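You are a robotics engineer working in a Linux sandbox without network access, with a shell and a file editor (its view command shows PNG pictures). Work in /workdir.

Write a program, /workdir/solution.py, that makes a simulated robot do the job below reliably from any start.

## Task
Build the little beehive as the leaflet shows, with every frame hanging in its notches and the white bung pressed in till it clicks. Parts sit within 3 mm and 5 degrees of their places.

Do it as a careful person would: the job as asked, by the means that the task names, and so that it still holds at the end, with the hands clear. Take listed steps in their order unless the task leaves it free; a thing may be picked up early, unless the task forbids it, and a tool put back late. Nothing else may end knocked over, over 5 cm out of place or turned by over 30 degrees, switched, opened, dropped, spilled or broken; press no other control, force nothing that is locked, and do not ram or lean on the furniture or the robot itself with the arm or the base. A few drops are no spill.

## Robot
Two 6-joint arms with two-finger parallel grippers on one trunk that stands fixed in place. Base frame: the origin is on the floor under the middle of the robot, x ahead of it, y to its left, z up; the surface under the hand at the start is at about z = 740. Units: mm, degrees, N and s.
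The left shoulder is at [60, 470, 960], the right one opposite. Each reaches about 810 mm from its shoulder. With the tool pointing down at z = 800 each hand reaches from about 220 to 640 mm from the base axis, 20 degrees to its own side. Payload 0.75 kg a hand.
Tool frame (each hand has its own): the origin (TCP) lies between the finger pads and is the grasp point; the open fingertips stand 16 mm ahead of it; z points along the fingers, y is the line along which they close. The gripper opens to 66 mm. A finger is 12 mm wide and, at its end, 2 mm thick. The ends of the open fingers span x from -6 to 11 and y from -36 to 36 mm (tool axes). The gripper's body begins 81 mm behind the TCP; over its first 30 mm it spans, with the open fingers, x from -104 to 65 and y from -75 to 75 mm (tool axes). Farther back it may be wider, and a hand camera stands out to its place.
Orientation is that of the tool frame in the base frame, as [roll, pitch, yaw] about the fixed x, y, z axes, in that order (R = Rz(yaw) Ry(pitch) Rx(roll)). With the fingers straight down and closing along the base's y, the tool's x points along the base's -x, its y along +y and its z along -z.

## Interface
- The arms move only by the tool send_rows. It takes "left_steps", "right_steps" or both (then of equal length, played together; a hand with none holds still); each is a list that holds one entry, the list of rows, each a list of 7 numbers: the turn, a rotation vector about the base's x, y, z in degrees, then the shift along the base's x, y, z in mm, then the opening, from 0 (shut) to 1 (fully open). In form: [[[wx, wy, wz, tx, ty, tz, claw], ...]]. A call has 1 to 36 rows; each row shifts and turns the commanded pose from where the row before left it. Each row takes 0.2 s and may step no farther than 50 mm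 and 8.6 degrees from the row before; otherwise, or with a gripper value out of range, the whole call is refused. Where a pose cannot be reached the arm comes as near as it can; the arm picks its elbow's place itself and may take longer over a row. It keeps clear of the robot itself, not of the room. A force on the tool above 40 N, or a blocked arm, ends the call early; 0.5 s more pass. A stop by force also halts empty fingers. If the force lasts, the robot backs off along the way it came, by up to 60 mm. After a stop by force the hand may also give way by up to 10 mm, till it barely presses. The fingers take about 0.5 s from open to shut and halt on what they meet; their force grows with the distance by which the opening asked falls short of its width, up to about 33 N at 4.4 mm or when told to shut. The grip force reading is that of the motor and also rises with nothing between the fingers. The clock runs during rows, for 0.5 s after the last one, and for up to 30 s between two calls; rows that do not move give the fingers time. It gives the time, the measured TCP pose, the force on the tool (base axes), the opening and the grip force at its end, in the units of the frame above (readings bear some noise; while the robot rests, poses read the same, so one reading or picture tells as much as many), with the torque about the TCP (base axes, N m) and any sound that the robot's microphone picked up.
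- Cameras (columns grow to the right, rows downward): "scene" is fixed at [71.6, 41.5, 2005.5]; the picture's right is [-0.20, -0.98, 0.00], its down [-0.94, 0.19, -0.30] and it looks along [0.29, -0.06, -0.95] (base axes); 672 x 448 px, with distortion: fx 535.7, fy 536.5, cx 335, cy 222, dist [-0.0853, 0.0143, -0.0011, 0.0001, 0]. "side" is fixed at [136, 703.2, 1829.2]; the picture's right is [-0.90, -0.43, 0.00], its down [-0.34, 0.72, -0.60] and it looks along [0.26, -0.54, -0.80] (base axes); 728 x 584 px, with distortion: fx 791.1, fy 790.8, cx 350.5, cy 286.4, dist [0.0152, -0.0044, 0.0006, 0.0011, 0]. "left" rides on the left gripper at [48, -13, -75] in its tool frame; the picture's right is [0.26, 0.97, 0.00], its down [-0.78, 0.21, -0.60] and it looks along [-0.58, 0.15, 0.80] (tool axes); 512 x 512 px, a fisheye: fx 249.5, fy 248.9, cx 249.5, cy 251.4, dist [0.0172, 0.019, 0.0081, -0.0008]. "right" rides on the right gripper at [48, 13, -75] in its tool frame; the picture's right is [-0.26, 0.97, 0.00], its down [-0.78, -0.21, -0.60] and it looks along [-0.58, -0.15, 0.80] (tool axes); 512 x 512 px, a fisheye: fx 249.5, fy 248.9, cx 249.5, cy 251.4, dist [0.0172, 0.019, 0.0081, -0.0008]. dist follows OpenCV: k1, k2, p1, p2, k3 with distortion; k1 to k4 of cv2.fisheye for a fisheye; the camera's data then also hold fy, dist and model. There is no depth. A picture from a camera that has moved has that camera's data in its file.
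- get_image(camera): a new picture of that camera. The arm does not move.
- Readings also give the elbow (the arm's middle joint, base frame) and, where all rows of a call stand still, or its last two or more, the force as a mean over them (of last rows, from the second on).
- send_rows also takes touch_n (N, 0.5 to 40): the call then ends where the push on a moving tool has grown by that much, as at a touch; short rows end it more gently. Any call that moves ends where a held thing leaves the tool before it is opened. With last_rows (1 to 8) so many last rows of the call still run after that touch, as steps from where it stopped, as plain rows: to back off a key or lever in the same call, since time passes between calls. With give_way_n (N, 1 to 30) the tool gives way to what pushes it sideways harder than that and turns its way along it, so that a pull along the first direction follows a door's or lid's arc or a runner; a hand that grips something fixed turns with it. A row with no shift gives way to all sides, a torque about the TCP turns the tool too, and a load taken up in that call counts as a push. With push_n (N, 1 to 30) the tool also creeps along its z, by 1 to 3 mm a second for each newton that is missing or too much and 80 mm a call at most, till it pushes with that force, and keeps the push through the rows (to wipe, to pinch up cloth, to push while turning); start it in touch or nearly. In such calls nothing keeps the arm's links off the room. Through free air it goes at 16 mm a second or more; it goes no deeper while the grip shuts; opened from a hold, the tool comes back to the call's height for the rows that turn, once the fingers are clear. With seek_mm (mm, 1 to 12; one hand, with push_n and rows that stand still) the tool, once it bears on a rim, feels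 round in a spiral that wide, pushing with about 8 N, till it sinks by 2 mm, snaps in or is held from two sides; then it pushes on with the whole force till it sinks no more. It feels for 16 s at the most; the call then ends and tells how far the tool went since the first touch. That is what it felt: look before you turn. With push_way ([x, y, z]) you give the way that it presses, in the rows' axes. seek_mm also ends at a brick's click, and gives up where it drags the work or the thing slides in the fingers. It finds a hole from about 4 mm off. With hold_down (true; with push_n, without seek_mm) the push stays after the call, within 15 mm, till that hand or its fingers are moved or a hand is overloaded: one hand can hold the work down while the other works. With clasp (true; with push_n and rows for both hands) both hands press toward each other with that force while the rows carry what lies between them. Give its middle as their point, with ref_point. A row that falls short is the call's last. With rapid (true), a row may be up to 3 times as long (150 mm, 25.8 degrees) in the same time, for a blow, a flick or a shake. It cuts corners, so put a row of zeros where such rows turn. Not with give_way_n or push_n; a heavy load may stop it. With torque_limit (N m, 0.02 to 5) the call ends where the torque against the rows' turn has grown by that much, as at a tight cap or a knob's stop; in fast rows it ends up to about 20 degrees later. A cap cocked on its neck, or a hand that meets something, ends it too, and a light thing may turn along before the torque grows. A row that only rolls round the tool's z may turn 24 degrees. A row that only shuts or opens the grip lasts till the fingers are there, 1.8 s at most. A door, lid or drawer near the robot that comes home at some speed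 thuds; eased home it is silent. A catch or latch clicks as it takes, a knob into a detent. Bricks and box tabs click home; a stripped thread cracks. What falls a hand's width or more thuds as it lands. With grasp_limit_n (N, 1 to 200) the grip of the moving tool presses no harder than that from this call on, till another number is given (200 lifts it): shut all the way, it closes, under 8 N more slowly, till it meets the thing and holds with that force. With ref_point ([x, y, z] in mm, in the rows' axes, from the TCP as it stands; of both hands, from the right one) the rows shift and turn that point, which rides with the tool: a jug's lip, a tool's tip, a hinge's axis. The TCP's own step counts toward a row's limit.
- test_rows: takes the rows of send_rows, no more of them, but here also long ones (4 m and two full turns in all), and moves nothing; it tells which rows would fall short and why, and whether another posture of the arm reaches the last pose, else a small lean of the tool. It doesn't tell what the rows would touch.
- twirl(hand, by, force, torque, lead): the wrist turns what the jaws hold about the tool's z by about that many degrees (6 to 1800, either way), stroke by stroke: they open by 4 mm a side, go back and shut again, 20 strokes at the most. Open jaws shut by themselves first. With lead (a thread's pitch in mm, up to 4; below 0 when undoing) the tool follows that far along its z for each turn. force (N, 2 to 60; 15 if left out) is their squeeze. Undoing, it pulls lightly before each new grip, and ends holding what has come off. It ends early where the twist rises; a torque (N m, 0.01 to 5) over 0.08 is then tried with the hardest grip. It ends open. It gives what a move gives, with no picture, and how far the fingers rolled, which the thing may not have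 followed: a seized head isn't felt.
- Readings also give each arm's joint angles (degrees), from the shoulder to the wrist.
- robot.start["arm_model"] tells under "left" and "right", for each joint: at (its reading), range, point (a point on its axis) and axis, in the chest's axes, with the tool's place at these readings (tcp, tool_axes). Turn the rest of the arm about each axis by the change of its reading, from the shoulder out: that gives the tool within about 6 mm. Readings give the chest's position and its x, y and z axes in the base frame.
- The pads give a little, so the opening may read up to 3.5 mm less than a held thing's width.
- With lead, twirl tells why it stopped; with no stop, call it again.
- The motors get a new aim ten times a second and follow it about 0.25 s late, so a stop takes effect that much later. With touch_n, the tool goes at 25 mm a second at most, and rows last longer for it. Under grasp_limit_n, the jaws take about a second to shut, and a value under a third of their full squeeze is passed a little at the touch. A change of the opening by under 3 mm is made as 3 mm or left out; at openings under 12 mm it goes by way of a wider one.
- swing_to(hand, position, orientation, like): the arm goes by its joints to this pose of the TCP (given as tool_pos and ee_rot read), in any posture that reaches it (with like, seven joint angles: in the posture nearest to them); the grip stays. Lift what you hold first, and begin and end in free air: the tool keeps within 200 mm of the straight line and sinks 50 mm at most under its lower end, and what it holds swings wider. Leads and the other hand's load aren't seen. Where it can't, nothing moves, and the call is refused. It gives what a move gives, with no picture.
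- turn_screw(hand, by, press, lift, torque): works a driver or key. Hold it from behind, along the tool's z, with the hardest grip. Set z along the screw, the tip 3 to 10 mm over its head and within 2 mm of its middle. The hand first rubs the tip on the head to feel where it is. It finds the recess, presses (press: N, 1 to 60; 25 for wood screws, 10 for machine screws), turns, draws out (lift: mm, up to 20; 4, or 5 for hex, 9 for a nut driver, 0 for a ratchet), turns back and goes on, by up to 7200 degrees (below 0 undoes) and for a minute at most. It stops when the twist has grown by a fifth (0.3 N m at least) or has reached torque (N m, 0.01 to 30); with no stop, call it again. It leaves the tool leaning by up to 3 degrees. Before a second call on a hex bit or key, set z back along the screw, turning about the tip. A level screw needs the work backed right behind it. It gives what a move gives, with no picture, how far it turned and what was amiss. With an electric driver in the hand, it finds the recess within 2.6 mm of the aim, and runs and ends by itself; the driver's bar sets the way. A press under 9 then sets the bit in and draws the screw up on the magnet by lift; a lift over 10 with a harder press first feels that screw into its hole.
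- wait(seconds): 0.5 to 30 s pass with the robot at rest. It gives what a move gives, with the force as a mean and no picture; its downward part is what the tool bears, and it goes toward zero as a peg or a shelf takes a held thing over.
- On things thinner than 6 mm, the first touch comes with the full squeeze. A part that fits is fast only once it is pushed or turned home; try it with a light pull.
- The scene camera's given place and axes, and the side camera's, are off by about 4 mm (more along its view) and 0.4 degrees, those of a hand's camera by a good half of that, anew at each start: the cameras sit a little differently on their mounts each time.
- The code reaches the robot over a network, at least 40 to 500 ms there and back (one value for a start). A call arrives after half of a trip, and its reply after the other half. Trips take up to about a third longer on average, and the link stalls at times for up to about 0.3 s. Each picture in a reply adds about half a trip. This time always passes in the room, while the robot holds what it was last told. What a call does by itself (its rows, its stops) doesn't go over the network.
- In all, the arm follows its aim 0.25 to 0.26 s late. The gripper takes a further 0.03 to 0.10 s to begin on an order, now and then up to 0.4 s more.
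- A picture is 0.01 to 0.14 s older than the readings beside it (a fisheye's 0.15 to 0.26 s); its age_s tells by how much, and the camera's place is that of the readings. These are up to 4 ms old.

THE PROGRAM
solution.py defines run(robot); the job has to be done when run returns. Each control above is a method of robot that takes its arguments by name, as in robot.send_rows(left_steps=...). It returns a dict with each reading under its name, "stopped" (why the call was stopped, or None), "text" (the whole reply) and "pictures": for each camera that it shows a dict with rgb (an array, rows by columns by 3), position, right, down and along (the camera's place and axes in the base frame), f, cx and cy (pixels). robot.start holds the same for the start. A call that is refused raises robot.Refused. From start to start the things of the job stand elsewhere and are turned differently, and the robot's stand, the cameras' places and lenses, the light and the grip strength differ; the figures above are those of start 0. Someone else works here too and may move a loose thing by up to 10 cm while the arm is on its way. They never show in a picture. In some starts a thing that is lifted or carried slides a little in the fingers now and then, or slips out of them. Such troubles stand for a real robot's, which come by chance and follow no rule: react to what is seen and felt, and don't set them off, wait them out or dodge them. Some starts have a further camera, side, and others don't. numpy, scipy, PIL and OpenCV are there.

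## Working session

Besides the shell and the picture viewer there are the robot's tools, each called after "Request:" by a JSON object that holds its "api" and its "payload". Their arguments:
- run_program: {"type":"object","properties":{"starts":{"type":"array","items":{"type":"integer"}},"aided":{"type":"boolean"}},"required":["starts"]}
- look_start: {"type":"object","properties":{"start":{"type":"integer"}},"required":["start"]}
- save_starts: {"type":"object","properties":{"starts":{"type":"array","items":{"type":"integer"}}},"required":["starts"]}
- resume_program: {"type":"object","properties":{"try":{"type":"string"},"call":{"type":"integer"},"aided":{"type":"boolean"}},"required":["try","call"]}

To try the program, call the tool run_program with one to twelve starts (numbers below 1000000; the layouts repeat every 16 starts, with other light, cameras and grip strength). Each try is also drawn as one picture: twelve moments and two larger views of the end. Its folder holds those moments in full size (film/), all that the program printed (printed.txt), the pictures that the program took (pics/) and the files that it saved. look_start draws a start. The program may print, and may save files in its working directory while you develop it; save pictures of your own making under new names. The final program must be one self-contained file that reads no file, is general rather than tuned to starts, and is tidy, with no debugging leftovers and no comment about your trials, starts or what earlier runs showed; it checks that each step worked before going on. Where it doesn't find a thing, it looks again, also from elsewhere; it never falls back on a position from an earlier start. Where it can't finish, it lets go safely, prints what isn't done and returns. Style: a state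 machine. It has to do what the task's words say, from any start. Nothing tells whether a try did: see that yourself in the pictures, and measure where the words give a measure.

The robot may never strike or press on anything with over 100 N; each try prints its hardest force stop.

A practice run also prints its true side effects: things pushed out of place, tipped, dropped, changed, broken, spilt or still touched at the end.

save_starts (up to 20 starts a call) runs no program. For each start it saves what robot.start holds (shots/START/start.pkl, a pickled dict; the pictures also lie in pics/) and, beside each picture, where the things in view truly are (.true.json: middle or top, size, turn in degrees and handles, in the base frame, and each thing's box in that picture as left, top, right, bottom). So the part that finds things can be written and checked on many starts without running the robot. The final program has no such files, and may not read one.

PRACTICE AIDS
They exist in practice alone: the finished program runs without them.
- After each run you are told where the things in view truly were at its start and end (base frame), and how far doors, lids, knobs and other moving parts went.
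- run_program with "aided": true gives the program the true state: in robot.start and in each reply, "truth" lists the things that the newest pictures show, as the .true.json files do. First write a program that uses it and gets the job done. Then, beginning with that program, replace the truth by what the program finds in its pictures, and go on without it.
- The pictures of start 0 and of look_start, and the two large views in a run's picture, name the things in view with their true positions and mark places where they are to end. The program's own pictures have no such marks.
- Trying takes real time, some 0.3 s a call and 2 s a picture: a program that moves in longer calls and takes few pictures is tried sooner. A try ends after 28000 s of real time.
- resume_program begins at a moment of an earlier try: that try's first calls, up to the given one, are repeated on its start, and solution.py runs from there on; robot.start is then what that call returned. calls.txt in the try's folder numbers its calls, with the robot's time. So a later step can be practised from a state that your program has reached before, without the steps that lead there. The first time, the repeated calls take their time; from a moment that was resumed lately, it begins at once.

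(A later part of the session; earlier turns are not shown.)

```bash
cd /workdir; cat src/c_belief.py src/d_sight.py
```

```text
# ---------------------------------------------------------------------------------------------------- kinematics

SHOULDER = {'left': (60, 470, 960), 'right': (60, -470, 960)}
UPPER_ARM, FOREARM, HAND = np.hypot(60, 300), 300.0, 199.8
ELBOW_SET = np.degrees(np.arctan2(60, 300))
JOINT_OFFSETS = ((0, 0, 0), (0, 0, 0), (60, 0, 300), (0, 0, FOREARM), (0, 0, 0), (0, 0, HAND))
JOINT_AXES = np.eye(3)[[2, 1, 1, 2, 1, 2]]
CAMERA_MOUNT = {'left': at(47.8, -13.4, -75.5, -104.83) @ turned(x=36.63) @ turned(z=180),
                'right': at(48.1, 12.6, -75.05, -75.17) @ turned(x=36.63) @ turned(z=180)}


def links(q):
    """The poses of an arm's six links, seen from its shoulder; the last one is the tool's."""
    return list(itertools.accumulate(map(pose, JOINT_OFFSETS, JOINT_AXES * np.asarray(q)[:, None]), np.matmul))


def joints_for(T):
    """Joint angles for tool poses seen from the shoulder; the arm is straight where one is too far."""
    x, y, z = np.moveaxis(T[..., :3, 3] - HAND * T[..., :3, 2], -1, 0)
    bend = np.arccos(np.clip((x * x + y * y + z * z - UPPER_ARM ** 2 - FOREARM ** 2) / (2 * UPPER_ARM * FOREARM), -1, 1))
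    slope = np.arctan2(np.hypot(x, y), z) - np.arctan2(FOREARM * np.sin(bend), UPPER_ARM + FOREARM * np.cos(bend))
    waist = np.arctan2(y, x)
    c, s = np.cos(waist)[..., None], np.sin(waist)[..., None]
    outward, across, up = c * T[..., 0, :] + s * T[..., 1, :], c * T[..., 1, :] - s * T[..., 0, :], T[..., 2, :]
    c, s = np.cos(slope + bend)[..., None], np.sin(slope + bend)[..., None]
    under, ahead = c * outward - s * up, s * outward + c * up
    q = (waist, slope, bend, np.arctan2(across[..., 2], under[..., 2]), np.arccos(np.clip(ahead[..., 2], -1, 1)),
         np.arctan2(ahead[..., 1], -ahead[..., 0]))
    return np.degrees(np.stack(q, -1)) + (0, -ELBOW_SET, ELBOW_SET, 0, 0, 0)


def strain(q):
    """How awkward postures are: 0 if easy, 1 at the edge of what the arm can be trusted with."""
    easy = np.array([(-100, -60, 60, -130, 35, -135), (100, 60, 135, 130, 108, 135)])
    edge = np.array([(-130, -85, 28, -166, 14, -166), (130, 68, 155, 166, 122, 166)])
    return np.maximum(np.maximum((q - easy[0]) / (edge[0] - easy[0]), (q - easy[1]) / (edge[1] - easy[1])).max(-1), 0)


# ---------------------------------------------------------------------------------------------------- belief

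class Belief:
    """A Kalman filter over small corrections, six numbers each, to a tree of frames."""

    def __init__(self):
        self.frames = []
        self.covariance = np.zeros((0, 0))

    def add(self, frame):
        self.frames.append(frame)
        self.covariance = np.pad(self.covariance, (0, 6))
        return slice(len(self.covariance) - 6, len(self.covariance))

    def correct(self, change):
        for frame in self.frames:
            frame.correct(change[frame.slot])


class Frame:
    """A frame whose pose in its parent (or in the room) is known only so well."""

    def __init__(self, belief, parent, local, spread):
        self.belief, self.slot = belief, belief.add(self)
        self.put(parent, local, spread)

    @property
    def pose(self):
        return self.parent.pose @ self.local if self.parent else self.local

    def own_motion(self):
        return adjoint(self.pose)

    def motion(self):
        """How the frame moves with each of the filter's numbers."""
        J = self.parent.motion() if self.parent else np.zeros((6, len(self.belief.covariance)))
        J[:, self.slot] += self.own_motion()
        return J

    def correct(self, change):
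        self.local = self.local @ pose(change[:3], change[3:])

    def put(self, parent, local, spread):
        """Forgets where the frame was and places it anew."""
        self.parent, self.local = parent, local
        self.belief.covariance[self.slot] = self.belief.covariance[:, self.slot] = 0
        self.loosen(spread)

    def loosen(self, spread):
        """Allows that the frame has moved by about so much."""
        self.belief.covariance[self.slot, self.slot] += np.diag(np.square(spread))

    def hand_to(self, parent):
        """Lets the frame ride with another parent from where it is now."""
        T, P = self.pose, self.belief.covariance
        rows = adjoint(inverse(T)) @ (self.motion() - (parent.motion() if parent else 0))
        P[self.slot] = rows @ P
        P[:, self.slot] = P @ rows.T
        self.parent, self.local = parent, inverse(parent.pose) @ T if parent else T

    def rides_on(self, frame):
        return self is frame or self.parent is not None and self.parent.rides_on(frame)


class Joints(Frame):
    """The end of an arm; its six numbers are what the joints' readings are off by."""

    def __init__(self, belief, shoulder):
        self.reading, self.error = np.zeros(6), np.zeros(6)
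        super().__init__(belief, shoulder, np.eye(4), (1, 1, 1, 3, 3, 4))

    def read(self, q):
        self.reading, self.local = q, links(q + self.error)[-1]

    def own_motion(self):
        chain = links(self.reading + self.error)
        return np.array([adjoint(self.parent.pose @ T)[:, 3:] @ axis for T, axis in zip(chain, JOINT_AXES)]).T

    def correct(self, change):
        self.error += change
        self.read(self.reading)


class Body(Frame):
    """A thing of the kit. Its match tells what part of its edges the last picture of it confirmed."""

    def __init__(self, belief, kind, parent=None, local=None, spread=(0,) * 6):
        super().__init__(belief, parent, at(z=TABLE_Z) if local is None else local, spread)
        self.kind, self.shape = kind, shape_of(kind)
        self.found, self.match = False, None


def placed(bodies, T=np.eye(4)):
    return [(body.shape, T @ body.pose) for body in bodies]


# ---------------------------------------------------------------------------------------------------- pictures

COLOUR_LOW, COLOUR_STEP, COLOUR_BINS = np.array([3.1, -0.8, -1.2]), np.array([0.15, 0.03, 0.03]), (20, 70, 64)


def tones(logs):
    """Brightness, redness and blueness of logarithmic colours."""
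    return logs @ np.array([[0, 1, 0], [1, -1, -1], [0, 0, 1]], np.float32)


def colour_bin(logs):
    cell = ((tones(logs) - COLOUR_LOW) / COLOUR_STEP + 0.5).astype(int)
    return np.ravel_multi_index(np.moveaxis(cell, -1, 0), COLOUR_BINS, mode='clip')


@functools.lru_cache(None)
def likeness():
    """How well each colour bin suits each material, from 0 to 1. Anything suits the background."""
    bins = np.indices(COLOUR_BINS).reshape(3, -1).T * COLOUR_STEP + COLOUR_LOW
    table = np.ones((BACKGROUND + 1, len(bins)), np.float32)
    for row, (shade, middle, lit) in zip(table, PALETTE.values()):
        ramp = tones(np.log(np.vstack([np.linspace(shade, middle, 6), np.linspace(middle, lit, 4)]) + 25))
        row[:] = np.exp(-0.5 * np.min([(((bins - c) / (0.16, 0.055, 0.055)) ** 2).sum(1) for c in ramp], 0))
    return table


class Camera(Frame):
    """A camera's true place, and the tint in which it shows the table."""
    tint, checked = None, False


class Picture:
    """One picture with its lens, balanced on the table's colour, and with the robot's own dark shape masked."""

    def __init__(self, shot, camera):
        self.camera = camera
        self.focal = np.array([shot['f'], shot.get('fy', shot['f'])], float)
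        self.centre = np.array([shot['cx'], shot['cy']], float)
        self.fisheye = shot.get('model') == 'fisheye'
        self.distortion = np.array(shot.get('dist', (0,) * 5), float)
        rgb = cv2.GaussianBlur(np.float32(shot['rgb']), (0, 0), 0.6)
        self.size = np.array(rgb.shape[1::-1])
        rgb *= self.balance(rgb)
        self.logs = np.log(rgb + 25)
        soft = cv2.GaussianBlur(rgb, (0, 0), 1.0)
        dark = np.uint8((soft.max(2) < 85) & (np.ptp(soft, axis=2) < 16))
        _, label, stats, _ = cv2.connectedComponentsWithStats(cv2.morphologyEx(dark, cv2.MORPH_OPEN, np.ones((3, 3))))
        self.hidden = cv2.dilate(np.uint8((stats[:, cv2.CC_STAT_AREA] > 2000)[label] & (label > 0)), np.ones((9, 9)))

    @staticmethod
    def given_pose(shot):
        axes = np.c_[shot['right'], shot['down'], shot['along']]
        return pose(shot['position'], turn_of(axes))

    def balance(self, rgb):
        """Gains that give the commonest wood colour the table's value."""
        table = np.array(PALETTE['table'][1], np.float32)
        sample = tones(np.log(rgb[::4, ::4].reshape(-1, 3) + 1))
        sample = sample[sample[:, 0] > np.log(70)]
        if self.camera.tint is None:
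            count, red, blue = np.histogram2d(*sample[:, 1:].T, bins=50, range=((0, 0.5), (-0.65, -0.15)))
            i, j = np.unravel_index(ndimage.gaussian_filter(count, 2, mode='constant').argmax(), count.shape)
            self.camera.tint = np.array([red[i], blue[j]]) + 0.005
        wood = sample[norm(sample[:, 1:] - self.camera.tint, axis=1) < 0.04, 0]
        level = np.median(wood) if len(wood) > 100 else np.log(table[1])
        return np.float32(table / np.exp(level + np.insert(self.camera.tint, 1, 0)))

    def project(self, points):
        """Pixels of points that are given in the camera's axes."""
        k = self.distortion
        if self.fisheye:
            off = np.hypot(points[..., 0], points[..., 1]) + 1e-9
            angle = np.arctan2(off, points[..., 2])
            flat = points[..., :2] * (angle * np.polyval([*k[3::-1], 1], angle ** 2) / off)[..., None]
        else:
            x, y = np.moveaxis(np.clip(points[..., :2] / np.maximum(points[..., 2:], 1), -1.3, 1.3), -1, 0)
            r2 = x * x + y * y
            gain = 1 + r2 * (k[0] + r2 * (k[1] + r2 * k[4])) + 2 * (k[2] * y + k[3] * x)
            flat = np.stack([x * gain + k[3] * r2, y * gain + k[2] * r2], -1)
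        return flat * self.focal + self.centre

    def rays(self, pixels):
        flat = ((np.asarray(pixels, float) - self.centre) / self.focal).reshape(-1, 1, 2)
        flat = (cv2.fisheye if self.fisheye else cv2).undistortPoints(flat, np.eye(3), self.distortion)[:, 0]
        return unit(np.c_[flat, np.ones(len(flat))])

    def shows(self, points):
        """Which of these points (camera axes) fall in the picture and beside the robot."""
        pixels = self.project(points)
        column, row = np.clip(pixels, 0, self.size - 1).astype(int).T
        inside = ((pixels > 4) & (pixels < self.size - 5)).all(1) & (unit(points)[:, 2] > 0.35)
        return inside & (self.hidden[row, column] == 0)


# ---------------------------------------------------------------------------------------------------- edge matching

class Edges:
    """Sample points on the edges that a picture should show, and the evidence for them along their normals."""

    def __init__(self, picture, poses, body, points, tangents, sides):
        self.picture, self.body, self.sides = picture, body, sides
        self.pixel = picture.project(points)
        self.along = unit(picture.project(points + 0.1 * tangents) - self.pixel)
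        self.normal = self.along[:, ::-1] * (-1, 1)
        slope = np.stack([((picture.project(points + 0.01 * e) - self.pixel) * self.normal).sum(1) * 100
                          for e in np.eye(3)], 1)
        self.share = np.where(sides[0] != sides[1], 1.0, 0.35)
        self.weight = self.share / (1 + (0.3 * norm(slope, axis=1)) ** 2)
        self.shift = np.zeros((len(body), 6 * len(poses)))      # pixels per small motion of each body
        motion = np.c_[slope, np.radians(np.cross(points, slope))]
        for i, T in enumerate(poses):
            self.shift[body == i, 6 * i:6 * i + 6] = motion[body == i] @ adjoint(T)

    @classmethod
    def of(cls, picture, bodies):
        view = placed(bodies, inverse(picture.camera.pose))
        samples = []
        for i, (shape, T) in enumerate(view):
            points, tangents = apply(T, shape.edge), shape.tangent @ T[:3, :3].T
            spacing = shape.EDGE_STEP * picture.focal[0] * norm(np.cross(points, tangents), axis=1) / (points ** 2).sum(1)
            keep = np.flatnonzero(shape.rank < spacing / (4 if picture.fisheye else 2.5))
            keep = keep[picture.shows(points[keep])]
            samples.append((np.full(len(keep), i), points[keep], tangents[keep]))
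        body, points, tangents = map(np.concatenate, zip(*samples))
        rays = unit(points)
        aside = np.cross(rays, tangents)
        seen = (cast(rays, view)[0] > norm(points, axis=1) - 0.8) & (norm(aside, axis=1) > 0.15)
        body, points, tangents, rays, aside = (v[seen] for v in (body, points, tangents, rays, unit(aside)))
        hits = [cast(unit(rays + side / picture.focal[0] * aside), view)[1:] for side in (-1.2, 1.2)]
        owner, material, face = np.array(hits).transpose(1, 0, 2)
        keep = ((material[0] != material[1]) | (face[0] != face[1])) & (owner == body).any(0)
        return cls(picture, [T for _, T in view], body[keep], points[keep], tangents[keep], material[:, keep])

    def scan(self, reach, masked=True):
        """Measures, every half pixel up to reach on both sides, the contrast and how like the edge it looks."""
        steps = np.arange(-reach - 2, reach + 2.01, 0.5)
        line = self.pixel[:, None] + steps[:, None] * self.normal[:, None]
        logs = sum(cv2.remap(self.picture.logs, np.float32(line + off * self.along[:, None]), None, cv2.INTER_CUBIC,
                             borderMode=cv2.BORDER_REPLICATE) for off in (-1.3, 0, 1.3)) / 3
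        change = (logs[:, 6:-2] - logs[:, 2:-6]) / 2
        self.steps = steps[4:-4]
        self.contrast = np.sqrt(change.mean(2) ** 2 + 6 * change.var(2))
        bins = colour_bin(logs)
        suits = likeness()[self.sides[0][:, None], bins[:, :-8]] * likeness()[self.sides[1][:, None], bins[:, 8:]]
        self.evidence = self.contrast ** 2 / (self.contrast ** 2 + 0.045 ** 2) * (0.15 + 0.85 * suits ** 0.2)
        if masked:
            self.evidence *= cv2.remap(self.picture.hidden, np.float32(line[:, 4:-4]), None, cv2.INTER_NEAREST) == 0

    def search(self, rows, start, modes, rng):
        """The mix of modes (pixels per sample, unit prior) that lays these samples best on the evidence."""
        spread = np.sqrt((modes ** 2).sum(1).mean())
        if spread < 1.2:
            return np.zeros(modes.shape[1])
        every = slice(None, None, len(rows) // 500 + 1)
        rows, start, modes = rows[every], start[every], modes[every]
        evidence = self.evidence[rows] - ndimage.uniform_filter1d(self.evidence[rows], 41, 1)
        mean, scatter = np.zeros(modes.shape[1]), 1.5 * np.eye(modes.shape[1])
        for blur in np.geomspace(np.clip(spread, 2, 6), 1.5, 6):
            mixes = rng.multivariate_normal(mean, scatter, 600, check_valid='ignore')
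            index = np.clip((mixes @ modes.T + start - self.steps[0]) * 2 + 0.5, 0, len(self.steps) - 1).astype(int)
            score = ndimage.gaussian_filter1d(evidence, blur, 1)[np.arange(len(rows)), index] @ self.share[rows]
            best = mixes[np.argsort(0.003 * (mixes ** 2).sum(1) - score / (self.share[rows].sum() + 10))[:25]]
            mean, scatter = best.mean(0), 1.2 * np.cov(best.T)
        return best[0]

    def nearest(self, expected, width):
        """For each sample the offset of the likeliest contrast peak near the expected one, and its evidence."""
        c = self.contrast
        peak = (c[:, 1:-1] > c[:, :-2]) & (c[:, 1:-1] >= c[:, 2:])
        worth = peak * self.evidence[:, 1:-1]
        pull = np.exp(-0.5 * ((self.steps[1:-1] - expected[:, None]) / width) ** 2)
        i, j = np.arange(len(c)), (worth * c[:, 1:-1] ** 0.3 * pull).argmax(1)
        before, top, after = c[i, j], c[i, j + 1], c[i, j + 2]
        return self.steps[j + 1] + 0.25 * np.clip((after - before) / (2 * top - before - after + 1e-9), -1, 1), worth[i, j]

    def fit(self, prior, motion, origin, widths):
        """Robust fit of the bodies' motions. Gives them, their information and how well each body matches."""
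        count = len(prior) // 6
        expected = np.bincount(self.body, self.share, count)
        trusted = np.ones(count)
        for width in widths:
            offset, worth = self.nearest(self.shift @ (motion - origin), width)
            offset += self.shift @ origin
            for _ in range(3):
                weight = trusted[self.body] * self.weight * worth / (1 + (2 * (offset - self.shift @ motion) / width) ** 2) ** 2
                information = self.shift.T @ (self.shift * weight[:, None])
                motion = np.linalg.solve(np.eye(len(prior)) + prior @ information, prior @ self.shift.T @ (weight * offset))
            agrees = np.minimum(2 * worth, 1) * self.share * (abs(offset - self.shift @ motion) * np.sqrt(self.weight / self.share) < 1)
            match = np.bincount(self.body, agrees, count) / np.maximum(expected, 1)
            trusted = (match > 0.8 * GOOD_MATCH) & (expected >= 8)
        return motion, information, np.where(expected >= 8, match, np.nan)


GOOD_MATCH = 0.55
MODEL_ERROR = (0.12, 0.12, 0.12, 0.08, 0.08, 0.08)
FINGER_OUTLINE = (((-13.7, 36.6, -15), (-1.5, 32.9, 15.8)), ((-1.5, 32.9, 15.8), (8.4, 33.1, 15.7)),
                  ((7.9, 37.1, 15), (12.5, 46.8, -8)))


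def root_of(covariance):
    values, vectors = np.linalg.eigh(covariance)
    return vectors * np.sqrt(np.maximum(values, 1e-10))


class Sighting:
    """Brings the belief in line with one picture of some frames."""

    def __init__(self, picture, frames):
        self.picture, self.frames, self.belief = picture, frames, picture.camera.belief
        self.eye = picture.camera.motion()
        self.rows = np.vstack([adjoint(inverse(f.pose)) @ (f.motion() - self.eye) for f in frames])
        self.gain = self.belief.covariance @ self.rows.T
        self.prior = self.rows @ self.gain + np.diag(np.square(MODEL_ERROR * len(frames)))
        self.applied = np.zeros(len(self.gain))

    def adopt(self, motion, information=None):
        change = self.gain @ np.linalg.solve(self.prior, motion)
        self.belief.correct(change - self.applied)
        self.applied = change
        if information is not None:
            learnt = np.linalg.solve(np.eye(len(motion)) + information @ self.prior, information)
            P = self.belief.covariance - self.gain @ learnt @ self.gain.T
            self.belief.covariance = (P + P.T) / 2

    def rough_motion(self, edges, rng):
        """Searches first for the camera's error, which all bodies share, then for each body's own."""
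        P = self.belief.covariance
        eye = adjoint(inverse(self.picture.camera.pose)) @ self.eye
        shared = np.linalg.solve(root_of(eye @ P @ eye.T), eye @ self.gain).T
        own = self.prior - shared @ shared.T
        motion = shared @ edges.search(np.arange(len(edges.body)), np.zeros(len(edges.body)), edges.shift @ shared, rng)
        for i in np.flatnonzero(np.bincount(edges.body) > 12):
            rows, part = np.flatnonzero(edges.body == i), slice(6 * i, 6 * i + 6)
            modes = root_of(own[part, part])
            motion[part] += modes @ edges.search(rows, edges.shift[rows] @ motion, edges.shift[rows, part] @ modes, rng)
        return motion

    def match_bodies(self, rng):
        for body in self.frames:
            body.match = None
        edges = Edges.of(self.picture, self.frames)
        if len(edges.body) < 12:
            return
        spread = np.sqrt(np.percentile((edges.shift @ self.prior * edges.shift).sum(1), 98))
        edges.scan(int(np.clip(3 * spread + 4, 8, 45)))
        motion = self.rough_motion(edges, rng)
        motion = edges.fit(self.prior, motion, 0 * motion, (3, 2))[0]
        self.adopt(motion)
        edges = Edges.of(self.picture, self.frames)
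        if len(edges.body) < 12:
            return self.adopt(0 * motion)
        edges.scan(5)
        motion, information, matches = edges.fit(self.prior, motion, self.rows @ self.applied, (2, 1.5, 1.5))
        self.adopt(motion, information)
        for body, match in zip(self.frames, matches):
            body.match = None if np.isnan(match) else match

    def match_fingers(self, rng):
        """Finds how a hand's camera sits, from the outline of the fully open fingers."""
        T = inverse(self.picture.camera.local)
        lines = np.array([np.array(line)[::side] * (1, side, 1) for side in (1, -1) for line in FINGER_OUTLINE])
        points = np.linspace(lines[:, 0], lines[:, 1], 12)[2:-2].reshape(-1, 3)
        tangents = np.tile(unit(lines[:, 1] - lines[:, 0]), (8, 1))
        sides = np.repeat([[BACKGROUND], [MATERIALS.index('robot')]], len(points), 1)
        edges = Edges(self.picture, [T], np.zeros(len(points), int), apply(T, points), tangents @ T[:3, :3].T, sides)
        edges.scan(25, masked=False)
        modes = root_of(self.prior)
        motion = modes @ edges.search(np.arange(len(points)), np.zeros(len(points)), edges.shift @ modes, rng)
        motion, information, (match,) = edges.fit(self.prior, motion, 0 * motion, (3, 2))
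        if match > 0.7:
            self.adopt(motion, information / 4)
        return match > 0.7
```

```bash
cd /workdir; cat src/e_find.py src/f_arm.py src/g_grips.py
```

```text
# ---------------------------------------------------------------------------------------------------- finding things

WORK_AREA = np.array([(120, -800), (1000, 800)])


class Template:
    """Points with their materials on a thing, and just outside its outline, as seen from each of many sides."""
    INSIDE, OUTSIDE, GRID = 150, 60, 72

    def __init__(self, parts, rng):
        corners = np.vstack([apply(T, shape.corners) for shape, T in parts])
        self.middle, self.radius = (corners.min(0) + corners.max(0)) / 2, norm(np.ptp(corners, axis=0)) / 2
        up, around = np.linspace(0.995, 0.35, 36), np.arange(36) * 2.4
        self.sides = np.c_[np.sqrt(1 - up * up) * np.cos(around), np.sqrt(1 - up * up) * np.sin(around), up]
        self.points, self.material = map(np.array, zip(*(self.view(parts, side, rng) for side in self.sides)))

    def view(self, parts, side, rng):
        eye, right = self.middle + 1000 * side, unit(np.cross(side, (0, 0, 1)))
        ticks, cell = np.linspace(-self.radius - 12, self.radius + 12, self.GRID, retstep=True)
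        rays = unit(ticks[:, None, None] * right + ticks[:, None] * np.cross(side, right) - 1000 * side).reshape(-1, 3)
        depth, body, material, _ = cast(rays, [(shape, pose(-eye) @ T) for shape, T in parts])
        gap, (row, column) = ndimage.distance_transform_edt(body.reshape(self.GRID, -1) < 0, cell, return_indices=True)
        chance = (body >= 0) * (np.bincount(material, body >= 0)[material] + 10) ** -0.85     # rare colours tell most
        chosen = np.r_[rng.choice(len(rays), self.INSIDE, p=chance / chance.sum()),
                       np.resize(rng.permutation(np.flatnonzero((gap > 4) & (gap < 13))), self.OUTSIDE)]
        source = (row * self.GRID + column).ravel()[chosen]
        return np.float32(eye + rays[chosen] * depth[source, None]), material[source]


class Finder:
    """Searches a whole picture for a thing that rests on the table, by its colours and outline."""

    def __init__(self, picture, rng):
        self.picture, self.rng = picture, rng
        self.bins = colour_bin(picture.logs)
        count = np.bincount(self.bins.ravel(), minlength=np.prod(COLOUR_BINS)).reshape(COLOUR_BINS)
        common = ndimage.gaussian_filter(count / count.sum(), (1, 1.8, 1.8)).ravel()
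        self.odds = np.clip(np.log(likeness() / likeness().sum(1, keepdims=True) / (common + 2e-5) + 0.25), None, 2)
        self.odds[BACKGROUND] = 2 * likeness()[MATERIALS.index('table')] ** 0.3 - 1
        self.pixels = np.indices(self.bins.shape)[::-1, ::2, ::2].reshape(2, -1).T
        self.rays = picture.rays(self.pixels)
        self.open = picture.hidden == 0

    def leave_out(self, bodies):
        """Pixels that these bodies account for count neither for nor against another."""
        covered = np.zeros(self.bins.shape, np.uint8)
        column, row = self.pixels[cast(self.rays, placed(bodies, inverse(self.picture.camera.pose)))[1] >= 0].T
        covered[row, column] = 1
        self.open &= cv2.dilate(covered, np.ones((4, 4))) == 0

    def score(self, template, guesses):
        """How well the picture bears out guesses (x, y, yaw) of the template's middle."""
        eye = self.picture.camera.pose
        turns = Rotation.from_euler('z', guesses[:, 2:], degrees=True).as_matrix()
        offset = np.c_[guesses[:, :2], np.full(len(guesses), template.middle[2])] - eye[:3, 3]
        side = (np.einsum('nij,ni->nj', turns, offset) @ template.sides.T).argmin(1)
        points = (template.points[side] - template.middle) @ (eye[:3, :3].T @ turns).transpose(0, 2, 1)
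        pixels = np.rint(self.picture.project(points + (offset @ eye[:3, :3])[:, None])).astype(int)
        inside = np.clip(pixels, 0, self.picture.size - 1)
        row, column = inside[..., 1], inside[..., 0]
        bins, counts = self.bins[row, column], self.open[row, column] & (inside == pixels).all(2)
        own, table = self.odds[template.material[side], bins] * counts, self.odds[BACKGROUND, bins] * counts
        return own[:, :template.INSIDE].mean(1) + (0.7 * table - 0.5 * np.maximum(own, 0))[:, template.INSIDE:].mean(1)

    def guesses(self, template, count):
        """Places that put some point of the thing on a pixel of that point's colour."""
        eye = self.picture.camera.pose
        rays = self.rays @ eye[:3, :3].T
        rays /= np.minimum(rays[:, 2:], -0.05)
        spots = eye[:2, 3] + rays[:, :2] * (template.middle[2] - eye[2, 3])
        column, row = self.pixels.T
        usable = self.open[row, column] & ((spots > WORK_AREA[0]) & (spots < WORK_AREA[1])).all(1)
        points, materials = template.points[:, :template.INSIDE], template.material[:, :template.INSIDE]
        kinds = np.setdiff1d(materials, BACKGROUND)
        found = [np.zeros((0, 3))]
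        for material in kinds:
            chance = usable * np.maximum(self.odds[material, self.bins[row, column]], 0) ** 4
            if chance.any():
                ray = self.rng.choice(rays, count // len(kinds), p=chance / chance.sum())
                point = self.rng.choice(points[materials == material], len(ray))
                yaw = self.rng.uniform(-180, 180, (len(ray), 1))
                lever = Rotation.from_euler('z', yaw, degrees=True).apply(template.middle - point)
                found.append(np.c_[(eye[:3, 3] + ray * (point[:, 2:] - eye[2, 3]) + lever)[:, :2], yaw])
        return np.vstack(found)

    def find(self, parts):
        """Scores and shifts over the table that fit these (shape, pose) pairs to the picture, the best first."""
        template = Template(parts, self.rng)
        guesses = self.guesses(template, 4000)
        guesses = guesses[np.argsort(-self.score(template, guesses))] if len(guesses) else guesses
        scale = np.array([1, 1, np.degrees(1 / template.radius)])
        results = []
        while len(guesses) and len(results) < 6:
            best = guesses[:1]
            guesses = guesses[(norm((guesses - best)[:, :2], axis=1) > 30) | (abs(wrap(guesses - best)[:, 2]) > 60 * scale[2])]
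            for step in (12, 8, 5, 3, 2, 1.5):
                near = np.vstack([best, self.rng.choice(best, 90) + self.rng.normal(0, step, (90, 3)) * scale])
                score = self.score(template, near)
                best = near[np.argsort(-score)[:6]]
            x, y, yaw = best.mean(0)
            results.append((score.max(), at(x, y, 0, yaw) @ at(*-template.middle[:2])))
        return sorted(results, key=lambda result: -result[0])


# ---------------------------------------------------------------------------------------------------- arms

class Setback(Exception):
    """A step did not work as meant."""


FULL_OPENING = 66.0
FINGERTIP = np.array([3.4, 0, 15.7])
# Cuts through a finger: z, x from, x to, how far the inner face stands back, how far the outer one stands out.
FINGER_CUTS = np.array([(-73, -23, 22, 5, 29), (-51, -29, 28, 4, 26), (-34, -22, 19, 3, 23), (-16, -15, 15, 2, 16.5),
                        (0, -8, 11, 1, 8.5), (15.8, -2, 9, 0, 2)])
MODELS['hand'] = [box('robot', (-40, 24), 78, (-104, -73)), box('robot', (-40, 24), 45, (-230, -104)),
                  box('robot', (-116, -40), 23, (-138, -96)), box('robot', (24, 64), 24, (-92, -72)),
                  box('robot', 26, 32, (-73, -34)), box('robot', 16, 22, (-34, -8)), box('robot', (-6, 10), 12, (-8, 16))]


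@functools.lru_cache(None)
def skin(kind, step=9):
    """Points all over a model, to test it against others."""
    shape, points = shape_of(kind), []
    for middle, half, is_round in zip(shape.middle, shape.half, shape.round):
        grid = np.array(list(itertools.product(*(np.linspace(-1, 1, int(2 * h / step) + 2) for h in half))))
        grid = grid[abs(grid).max(1) == 1]
        if is_round:
            grid[:, :2] /= np.maximum(norm(grid[:, :2], axis=1, keepdims=True), 1)
        points.append(middle + half * grid)
    return np.vstack(points)


@functools.lru_cache(None)
def hand_skin(opening):
    """Points all over the gripper at this opening, in the tool's axes."""
    body = skin('hand', 16)
    points = list(body[body[:, 2] < -70])
    for z in np.r_[np.linspace(15.8, -10, 9), np.linspace(-16, -70, 9)]:
        low, high, inner, outer = (np.interp(z, FINGER_CUTS[:, 0], column) for column in FINGER_CUTS.T[1:])
        across = [(x, outer) for x in np.linspace(low, high, int((high - low) / 6) + 2)]
        across += itertools.product((low, high), np.linspace(inner, outer, int((outer - inner) / 6) + 2)[:-1])
        points += [(x, side * (opening / 2 + y), z) for x, y in across for side in (-1, 1)]
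    return np.array(points)


def tool_pose(tip, yaw, tilt):
    """The tool with its fingertips here, pointing down and tilted toward the yaw, its camera underneath."""
    return at(*tip, yaw) @ turned(y=180 - tilt) @ pose(-FINGERTIP)


class Arm:
    """One arm. It is steered by joint angles, with the lead that each joint's friction asks for."""
    WOBBLE = np.array([0.25, 0.25, 0.25, 0.08, 0.08, 0.08])

    def __init__(self, robot, belief, side):
        self.robot, self.side = robot, side
        self.shoulder = Frame(belief, None, pose(SHOULDER[side]), (6, 3, 2, 0.4, 0.4, 0.01))
        self.joints = Joints(belief, self.shoulder)
        self.tool = Frame(belief, self.joints, np.eye(4), self.WOBBLE)
        self.camera = Camera(belief, self.tool, CAMERA_MOUNT[side], (2.5, 2.5, 2.5, 0.25, 0.25, 0.25))
        self.opening, self.load = FULL_OPENING, None
        self.parked = np.array([20 if side == 'left' else -20, -15, 100, 0, 75, 0])
        self.command, self.learnt, self.drift = None, np.zeros((2, 6)), np.zeros(6)
        self.note(robot.start)

    def note(self, reply):
        turn = Rotation.from_euler('xyz', reply[self.side + '_ee_rot'], degrees=True).as_rotvec(degrees=True)
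        self.read(pose(reply[self.side + '_tool_pos'], turn))
        self.width, self.reply = reply[self.side + '_gripper_width'], reply

    def read(self, T):
        q = joints_for(inverse(pose(SHOULDER[self.side])) @ T)
        kept = np.exp(-abs(q - self.joints.reading).max() / 4)
        P, slot = self.tool.belief.covariance, self.tool.slot
        P[slot] *= kept
        P[:, slot] *= kept
        self.tool.local = between(np.eye(4), self.tool.local, kept)
        self.tool.loosen(self.WOBBLE * np.sqrt(1 - kept ** 2))
        self.joints.read(q)

    def as_read(self, q):
        return pose(SHOULDER[self.side]) @ links(q)[-1]

    def pose_at(self, q):
        return self.shoulder.pose @ links(q + self.joints.error)[-1] @ self.tool.local

    def posture(self, T):
        """The readings at which the tool truly has these poses."""
        return joints_for(inverse(self.shoulder.pose) @ T @ inverse(self.tool.local)) - self.joints.error

    def leads(self, q):
        """How far the command must lie from the reading to turn each joint down (row 0) or up (row 1)."""
        elbow = UPPER_ARM * np.sin(np.radians(q[1] + ELBOW_SET))
        weight = 2.9 * elbow + 1.7 * FOREARM * np.sin(np.radians(q[1] + q[2]))
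        return self.learnt + self.drift + np.array([(-0.14, -0.4 - 0.002 * weight, -0.85, -0.15, -0.27, -0.15),
                                                    (0.14, -0.1, 0, 0.15, 0.27, 0.15)])

    def swing(self, q):
        """Goes to a posture by the robot's own planner, which also sets the command afresh."""
        T = self.as_read(q)
        angles = Rotation.from_matrix(T[:3, :3]).as_euler('xyz', degrees=True)
        mirror = -1 if self.side == 'left' else 1
        like = np.insert(q * (mirror, 1, 1, mirror, 1, mirror), 2, 0)
        self.note(self.robot.swing_to(hand=self.side, position=T[:3, 3].tolist(), orientation=angles.tolist(),
                                      like=like.tolist()))
        self.command = T

    def send(self, rows, **options):
        rows = [[*map(float, row), self.opening / FULL_OPENING] for row in rows]
        for first in range(0, len(rows), 36):
            self.note(self.robot.send_rows(**{self.side + '_steps': [rows[first:first + 36]]}, **options))
            if self.reply['stopped']:
                self.command = self.as_read(self.joints.reading)
                raise Setback(f"the {self.side} arm stopped: {self.reply['stopped']}")

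    def follow(self, postures, step=45, free=True, **options):
        """Passes through postures, at most step mm a row. In free air it learns the joints' friction on the way."""
        start = here = self.joints.reading
        order = joints_for(inverse(pose(SHOULDER[self.side])) @ self.command)
        way, rows = np.zeros(6, int), []
        self.drift = self.drift * np.exp(-abs(postures[-1] - start).max() / 15)
        for q in postures:
            moves = abs(q - here) > 0.02
            way, here = np.where(moves, np.sign(q - here), way), np.where(moves, q, here)
            down, up = self.leads(q)
            order = np.where(moves, q + np.where(way > 0, up, down), order)
            order[2] = max(order[2], 23)
            T = self.as_read(order)
            turn, shift = turn_of(T @ inverse(self.command)), (T - self.command)[:3, 3]
            count = int(max(norm(shift) / step, norm(turn) / 8.4)) + 1
            rows += [np.r_[turn, shift] / count] * count
            self.command = T
        self.send(rows + [np.zeros(6)], **options)
        if free:
            q = self.joints.reading
            used = np.array([way < 0, way > 0]) & ((q - start) * way > 0.04)
            surprise = used * np.clip(order - q - self.leads(q), -0.8, 0.8)
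            self.learnt += 0.15 * surprise
            self.drift += 0.5 * surprise.sum(0)

    def line(self, *poses, start=None, spacing=15):
        """Postures along straight lines through true tool poses."""
        path = []
        for A, B in zip((self.tool.pose if start is None else start, *poses), poses):
            distance, angle = apart(A, B)
            path += [between(A, B, part) for part in np.linspace(0, 1, int((distance + 3 * angle) / spacing) + 2)[1:]]
        return self.posture(np.array(path))

    def within_reach(self, T):
        """The pose, drawn level toward the shoulder if it is too far."""
        wrist = apply(T, (0, 0, -HAND)) - self.shoulder.pose[:3, 3]
        excess = norm(wrist[:2]) - np.sqrt(max(597 ** 2 - wrist[2] ** 2, 0))
        return at(*-max(excess, 0) * unit(wrist[:2])) @ T

    def crossings(self, A, B):
        """Two ways from pose A to pose B: one that keeps a load upright, and one straight through the joints."""
        first, last = self.posture(A), self.posture(B)
        change = abs(last - first)
        parts = np.linspace(0, 1, int(max(norm(change[:3] / (4.2, 4.2, 6.5)), norm(change[3:]) / 8)) + 2)
        straight = first + parts[:, None] * (last - first)
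        headings = [wrap(yaw_of(T @ turned(z=90)) - 90 - q[0]) + q[0] for T, q in ((A, first), (B, last))]
        upright = []
        for part, q in zip(parts, straight):
            T = turned(z=np.interp(part, (0, 1), headings)) @ between(turned(z=-headings[0]) @ A, turned(z=-headings[1]) @ B, part)
            T[:3, 3] = apply(self.pose_at(q), (0, 0, -HAND)) + HAND * T[:3, 2]
            upright.append(T)
        return self.posture(np.array(upright)), straight

    def step_to(self, frame, goal, tolerance):
        """The posture that brings a pose riding with the tool near its goal, sparing the joints that stick most."""
        J = adjoint(inverse(frame)) @ self.joints.own_motion() / np.array(tolerance)[:, None]
        miss = inverse(frame) @ goal
        miss = np.r_[miss[:3, 3], turn_of(miss)] / tolerance
        return self.joints.reading + np.linalg.solve(J.T @ J + np.diag([0.05, 0.3, 0.3, 0.05, 0.05, 0.05]), J.T @ miss)

    def open_to(self, opening, **options):
        self.opening = float(np.clip(opening, 0, FULL_OPENING))
        self.send([np.zeros(6)] * 3, **options)


# ---------------------------------------------------------------------------------------------------- seats and grips

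class Seat:
    """A part's place in the hive: the poses that count, the height at which it meets its guides, the height
    from which it comes down and how far it may slide home by itself."""

    def __init__(self, kind, place, yaws, entry, above, slide):
        self.kind, self.poses = kind, [at(*place, yaw) for yaw in yaws]
        self.entry, self.above, self.slide = entry, above, slide

    def hive(self):
        """What stands before this part goes in."""
        return [(shape_of('floor'), np.eye(4))] + [(shape_of(s.kind), s.poses[0]) for s in LEAFLET[:LEAFLET.index(self)]]


LEAFLET = [
    Seat('side wall', (0, 62, FLOOR_TOP), [0], 126, 140, 40),
    Seat('side wall', (0, -62, FLOOR_TOP), [0], 126, 140, 40),
    Seat('entrance wall', (-107, 0, FLOOR_TOP), [-90], 126, 140, 40),
    Seat('end wall', (107, 0, FLOOR_TOP), [-90, 90], 126, 140, 40),
    Seat('gate', (-114.7, 0, FLOOR_TOP), [-90], 36, 50, 12),
    Seat('feeder', (76.5, 0, FLOOR_TOP), [0, 180], 8, 140, 4),
    Seat('excluder', (EXCLUDER_NOTCH, 0, WALL_TOP), [0, 180], 8, 115, 4),
    *(Seat('frame', (x, 0, WALL_TOP), [0, 180], 8, 105, 4) for x in FRAME_NOTCHES),
    Seat('crown board', (0, 0, WALL_TOP), [0], 26, 45, 0),
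    Seat('bung', (76, 0, WALL_TOP - 2), range(0, 360, 30), 8, 45, 4),
    Seat('roof', (0, 0, WALL_TOP), [0, 180], 26, 45, 0),
]

# Ridges to take a thing by: middle of the top, yaw, width, places along it, depth of the tips, depth per cos(tilt).
HANDLES = {
    'side wall': [((0, 0, 100), 0, 10, range(-75, 76, 15), 20, 12)],
    'end wall': [((0, 0, 100), 0, 10, range(-40, 41, 10), 12, 12)],
    'entrance wall': [((0, 0, 100), 0, 10, range(-40, 41, 10), 12, 12)],
    'gate': [((0, -9, 51.5), 90, 24, [0], 10, 3)],
    'feeder': [((0, 0, 84), 0, 12.4, (-5, 0, 5), 10, 3), ((15.5, 0, 84), 90, 2.6, (-20, 20), 12, 3),
               ((-15.5, 0, 84), 90, 2.6, (-20, 20), 12, 3)],
    'excluder': [((0, 0, 0), 90, 8, range(-40, 41, 10), 9, 4)],
    'frame': [((0, 0, 0), 90, 18, range(-40, 41, 10), 8, 3)],
    'crown board': [((0, 0, 21.6), 0, 16, range(-20, 21, 10), 13, 0)],
    'bung': [((0, 0, 19.6), yaw, 30, [0], 9.5, 0) for yaw in range(0, 180, 30)],
    'roof': [((0, 0, 55), 0, 17, range(-20, 21, 5), 15.5, 0)],
    'floor': [((x, y, POST_TOP), yaw, 23.4, (-10, 0, 10), 20, 3) for x in (-107, 107) for y in (-62, 62) for yaw in (0, 90)],
}
WEIGHT = {'side wall': 1.0, 'end wall': 0.55, 'entrance wall': 0.55, 'feeder': 0.6, 'crown board': 1.0, 'roof': 3.0}
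TILTS = (-20, 0, 10, 20, 30, 40, 50, 60, 68)


class Grip:
    """Where the tool is in a thing's axes while it holds the thing."""

    def __init__(self, tool, width, tilt, cost):
        self.tool, self.width, self.tilt, self.cost = tool, width, tilt, cost

    def room(self, T, obstacles, gap):
        """The gripper's clearance, opened by this gap, while the thing is at T."""
        return clearance(apply(T @ self.tool, hand_skin(round(self.width + gap))), obstacles, 8)


@functools.lru_cache(None)
def grips_of(kind):
    grips = []
    for top, yaw, width, places, depth, more in HANDLES[kind]:
        for side, place, tilt in itertools.product((0, 180), places, TILTS):
            sin, cos = np.sin(np.radians(tilt)), np.cos(np.radians(tilt))
            tool = at(*top, yaw + side) @ tool_pose((place, 0, 5.5 * abs(sin) - depth - more * cos), 0, tilt)
            lever = 0 if kind == 'floor' else norm(apply(tool, FINGERTIP - (0, 0, 8))[:2]) * WEIGHT.get(kind, 0.4)
            grip = Grip(tool, width, tilt, (lever / 50) ** 2 + ((tilt - 15) / 55) ** 2)
            if grip.room(np.eye(4), [(shape_of(kind), np.eye(4))], 5) > 1:
                grips.append(grip)
    return grips


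@functools.lru_cache(None)
def ways_into(seat):
    """(grip, the part's pose in the hive, the height at which the fingers let go, cost) for all that fit."""
    ways = []
    for grip, T in itertools.product(grips_of(seat.kind), seat.poses):
        for slide in np.unique(np.linspace(0, seat.slide, 5 if seat.slide > 10 else 2)):
            room = grip.room(at(z=slide) @ T, seat.hive, 4)
            if room > 1:
                ways.append((grip, T, slide, grip.cost + 0.4 * slide / max(seat.slide, 1) + max(0, 4 - room) / 6))
                break
    return ways


def effort(q):
    """The cost of working in these postures."""
    awkward = strain(q)
    return np.where(awkward < 1, 2 * awkward ** 4, np.inf)
```

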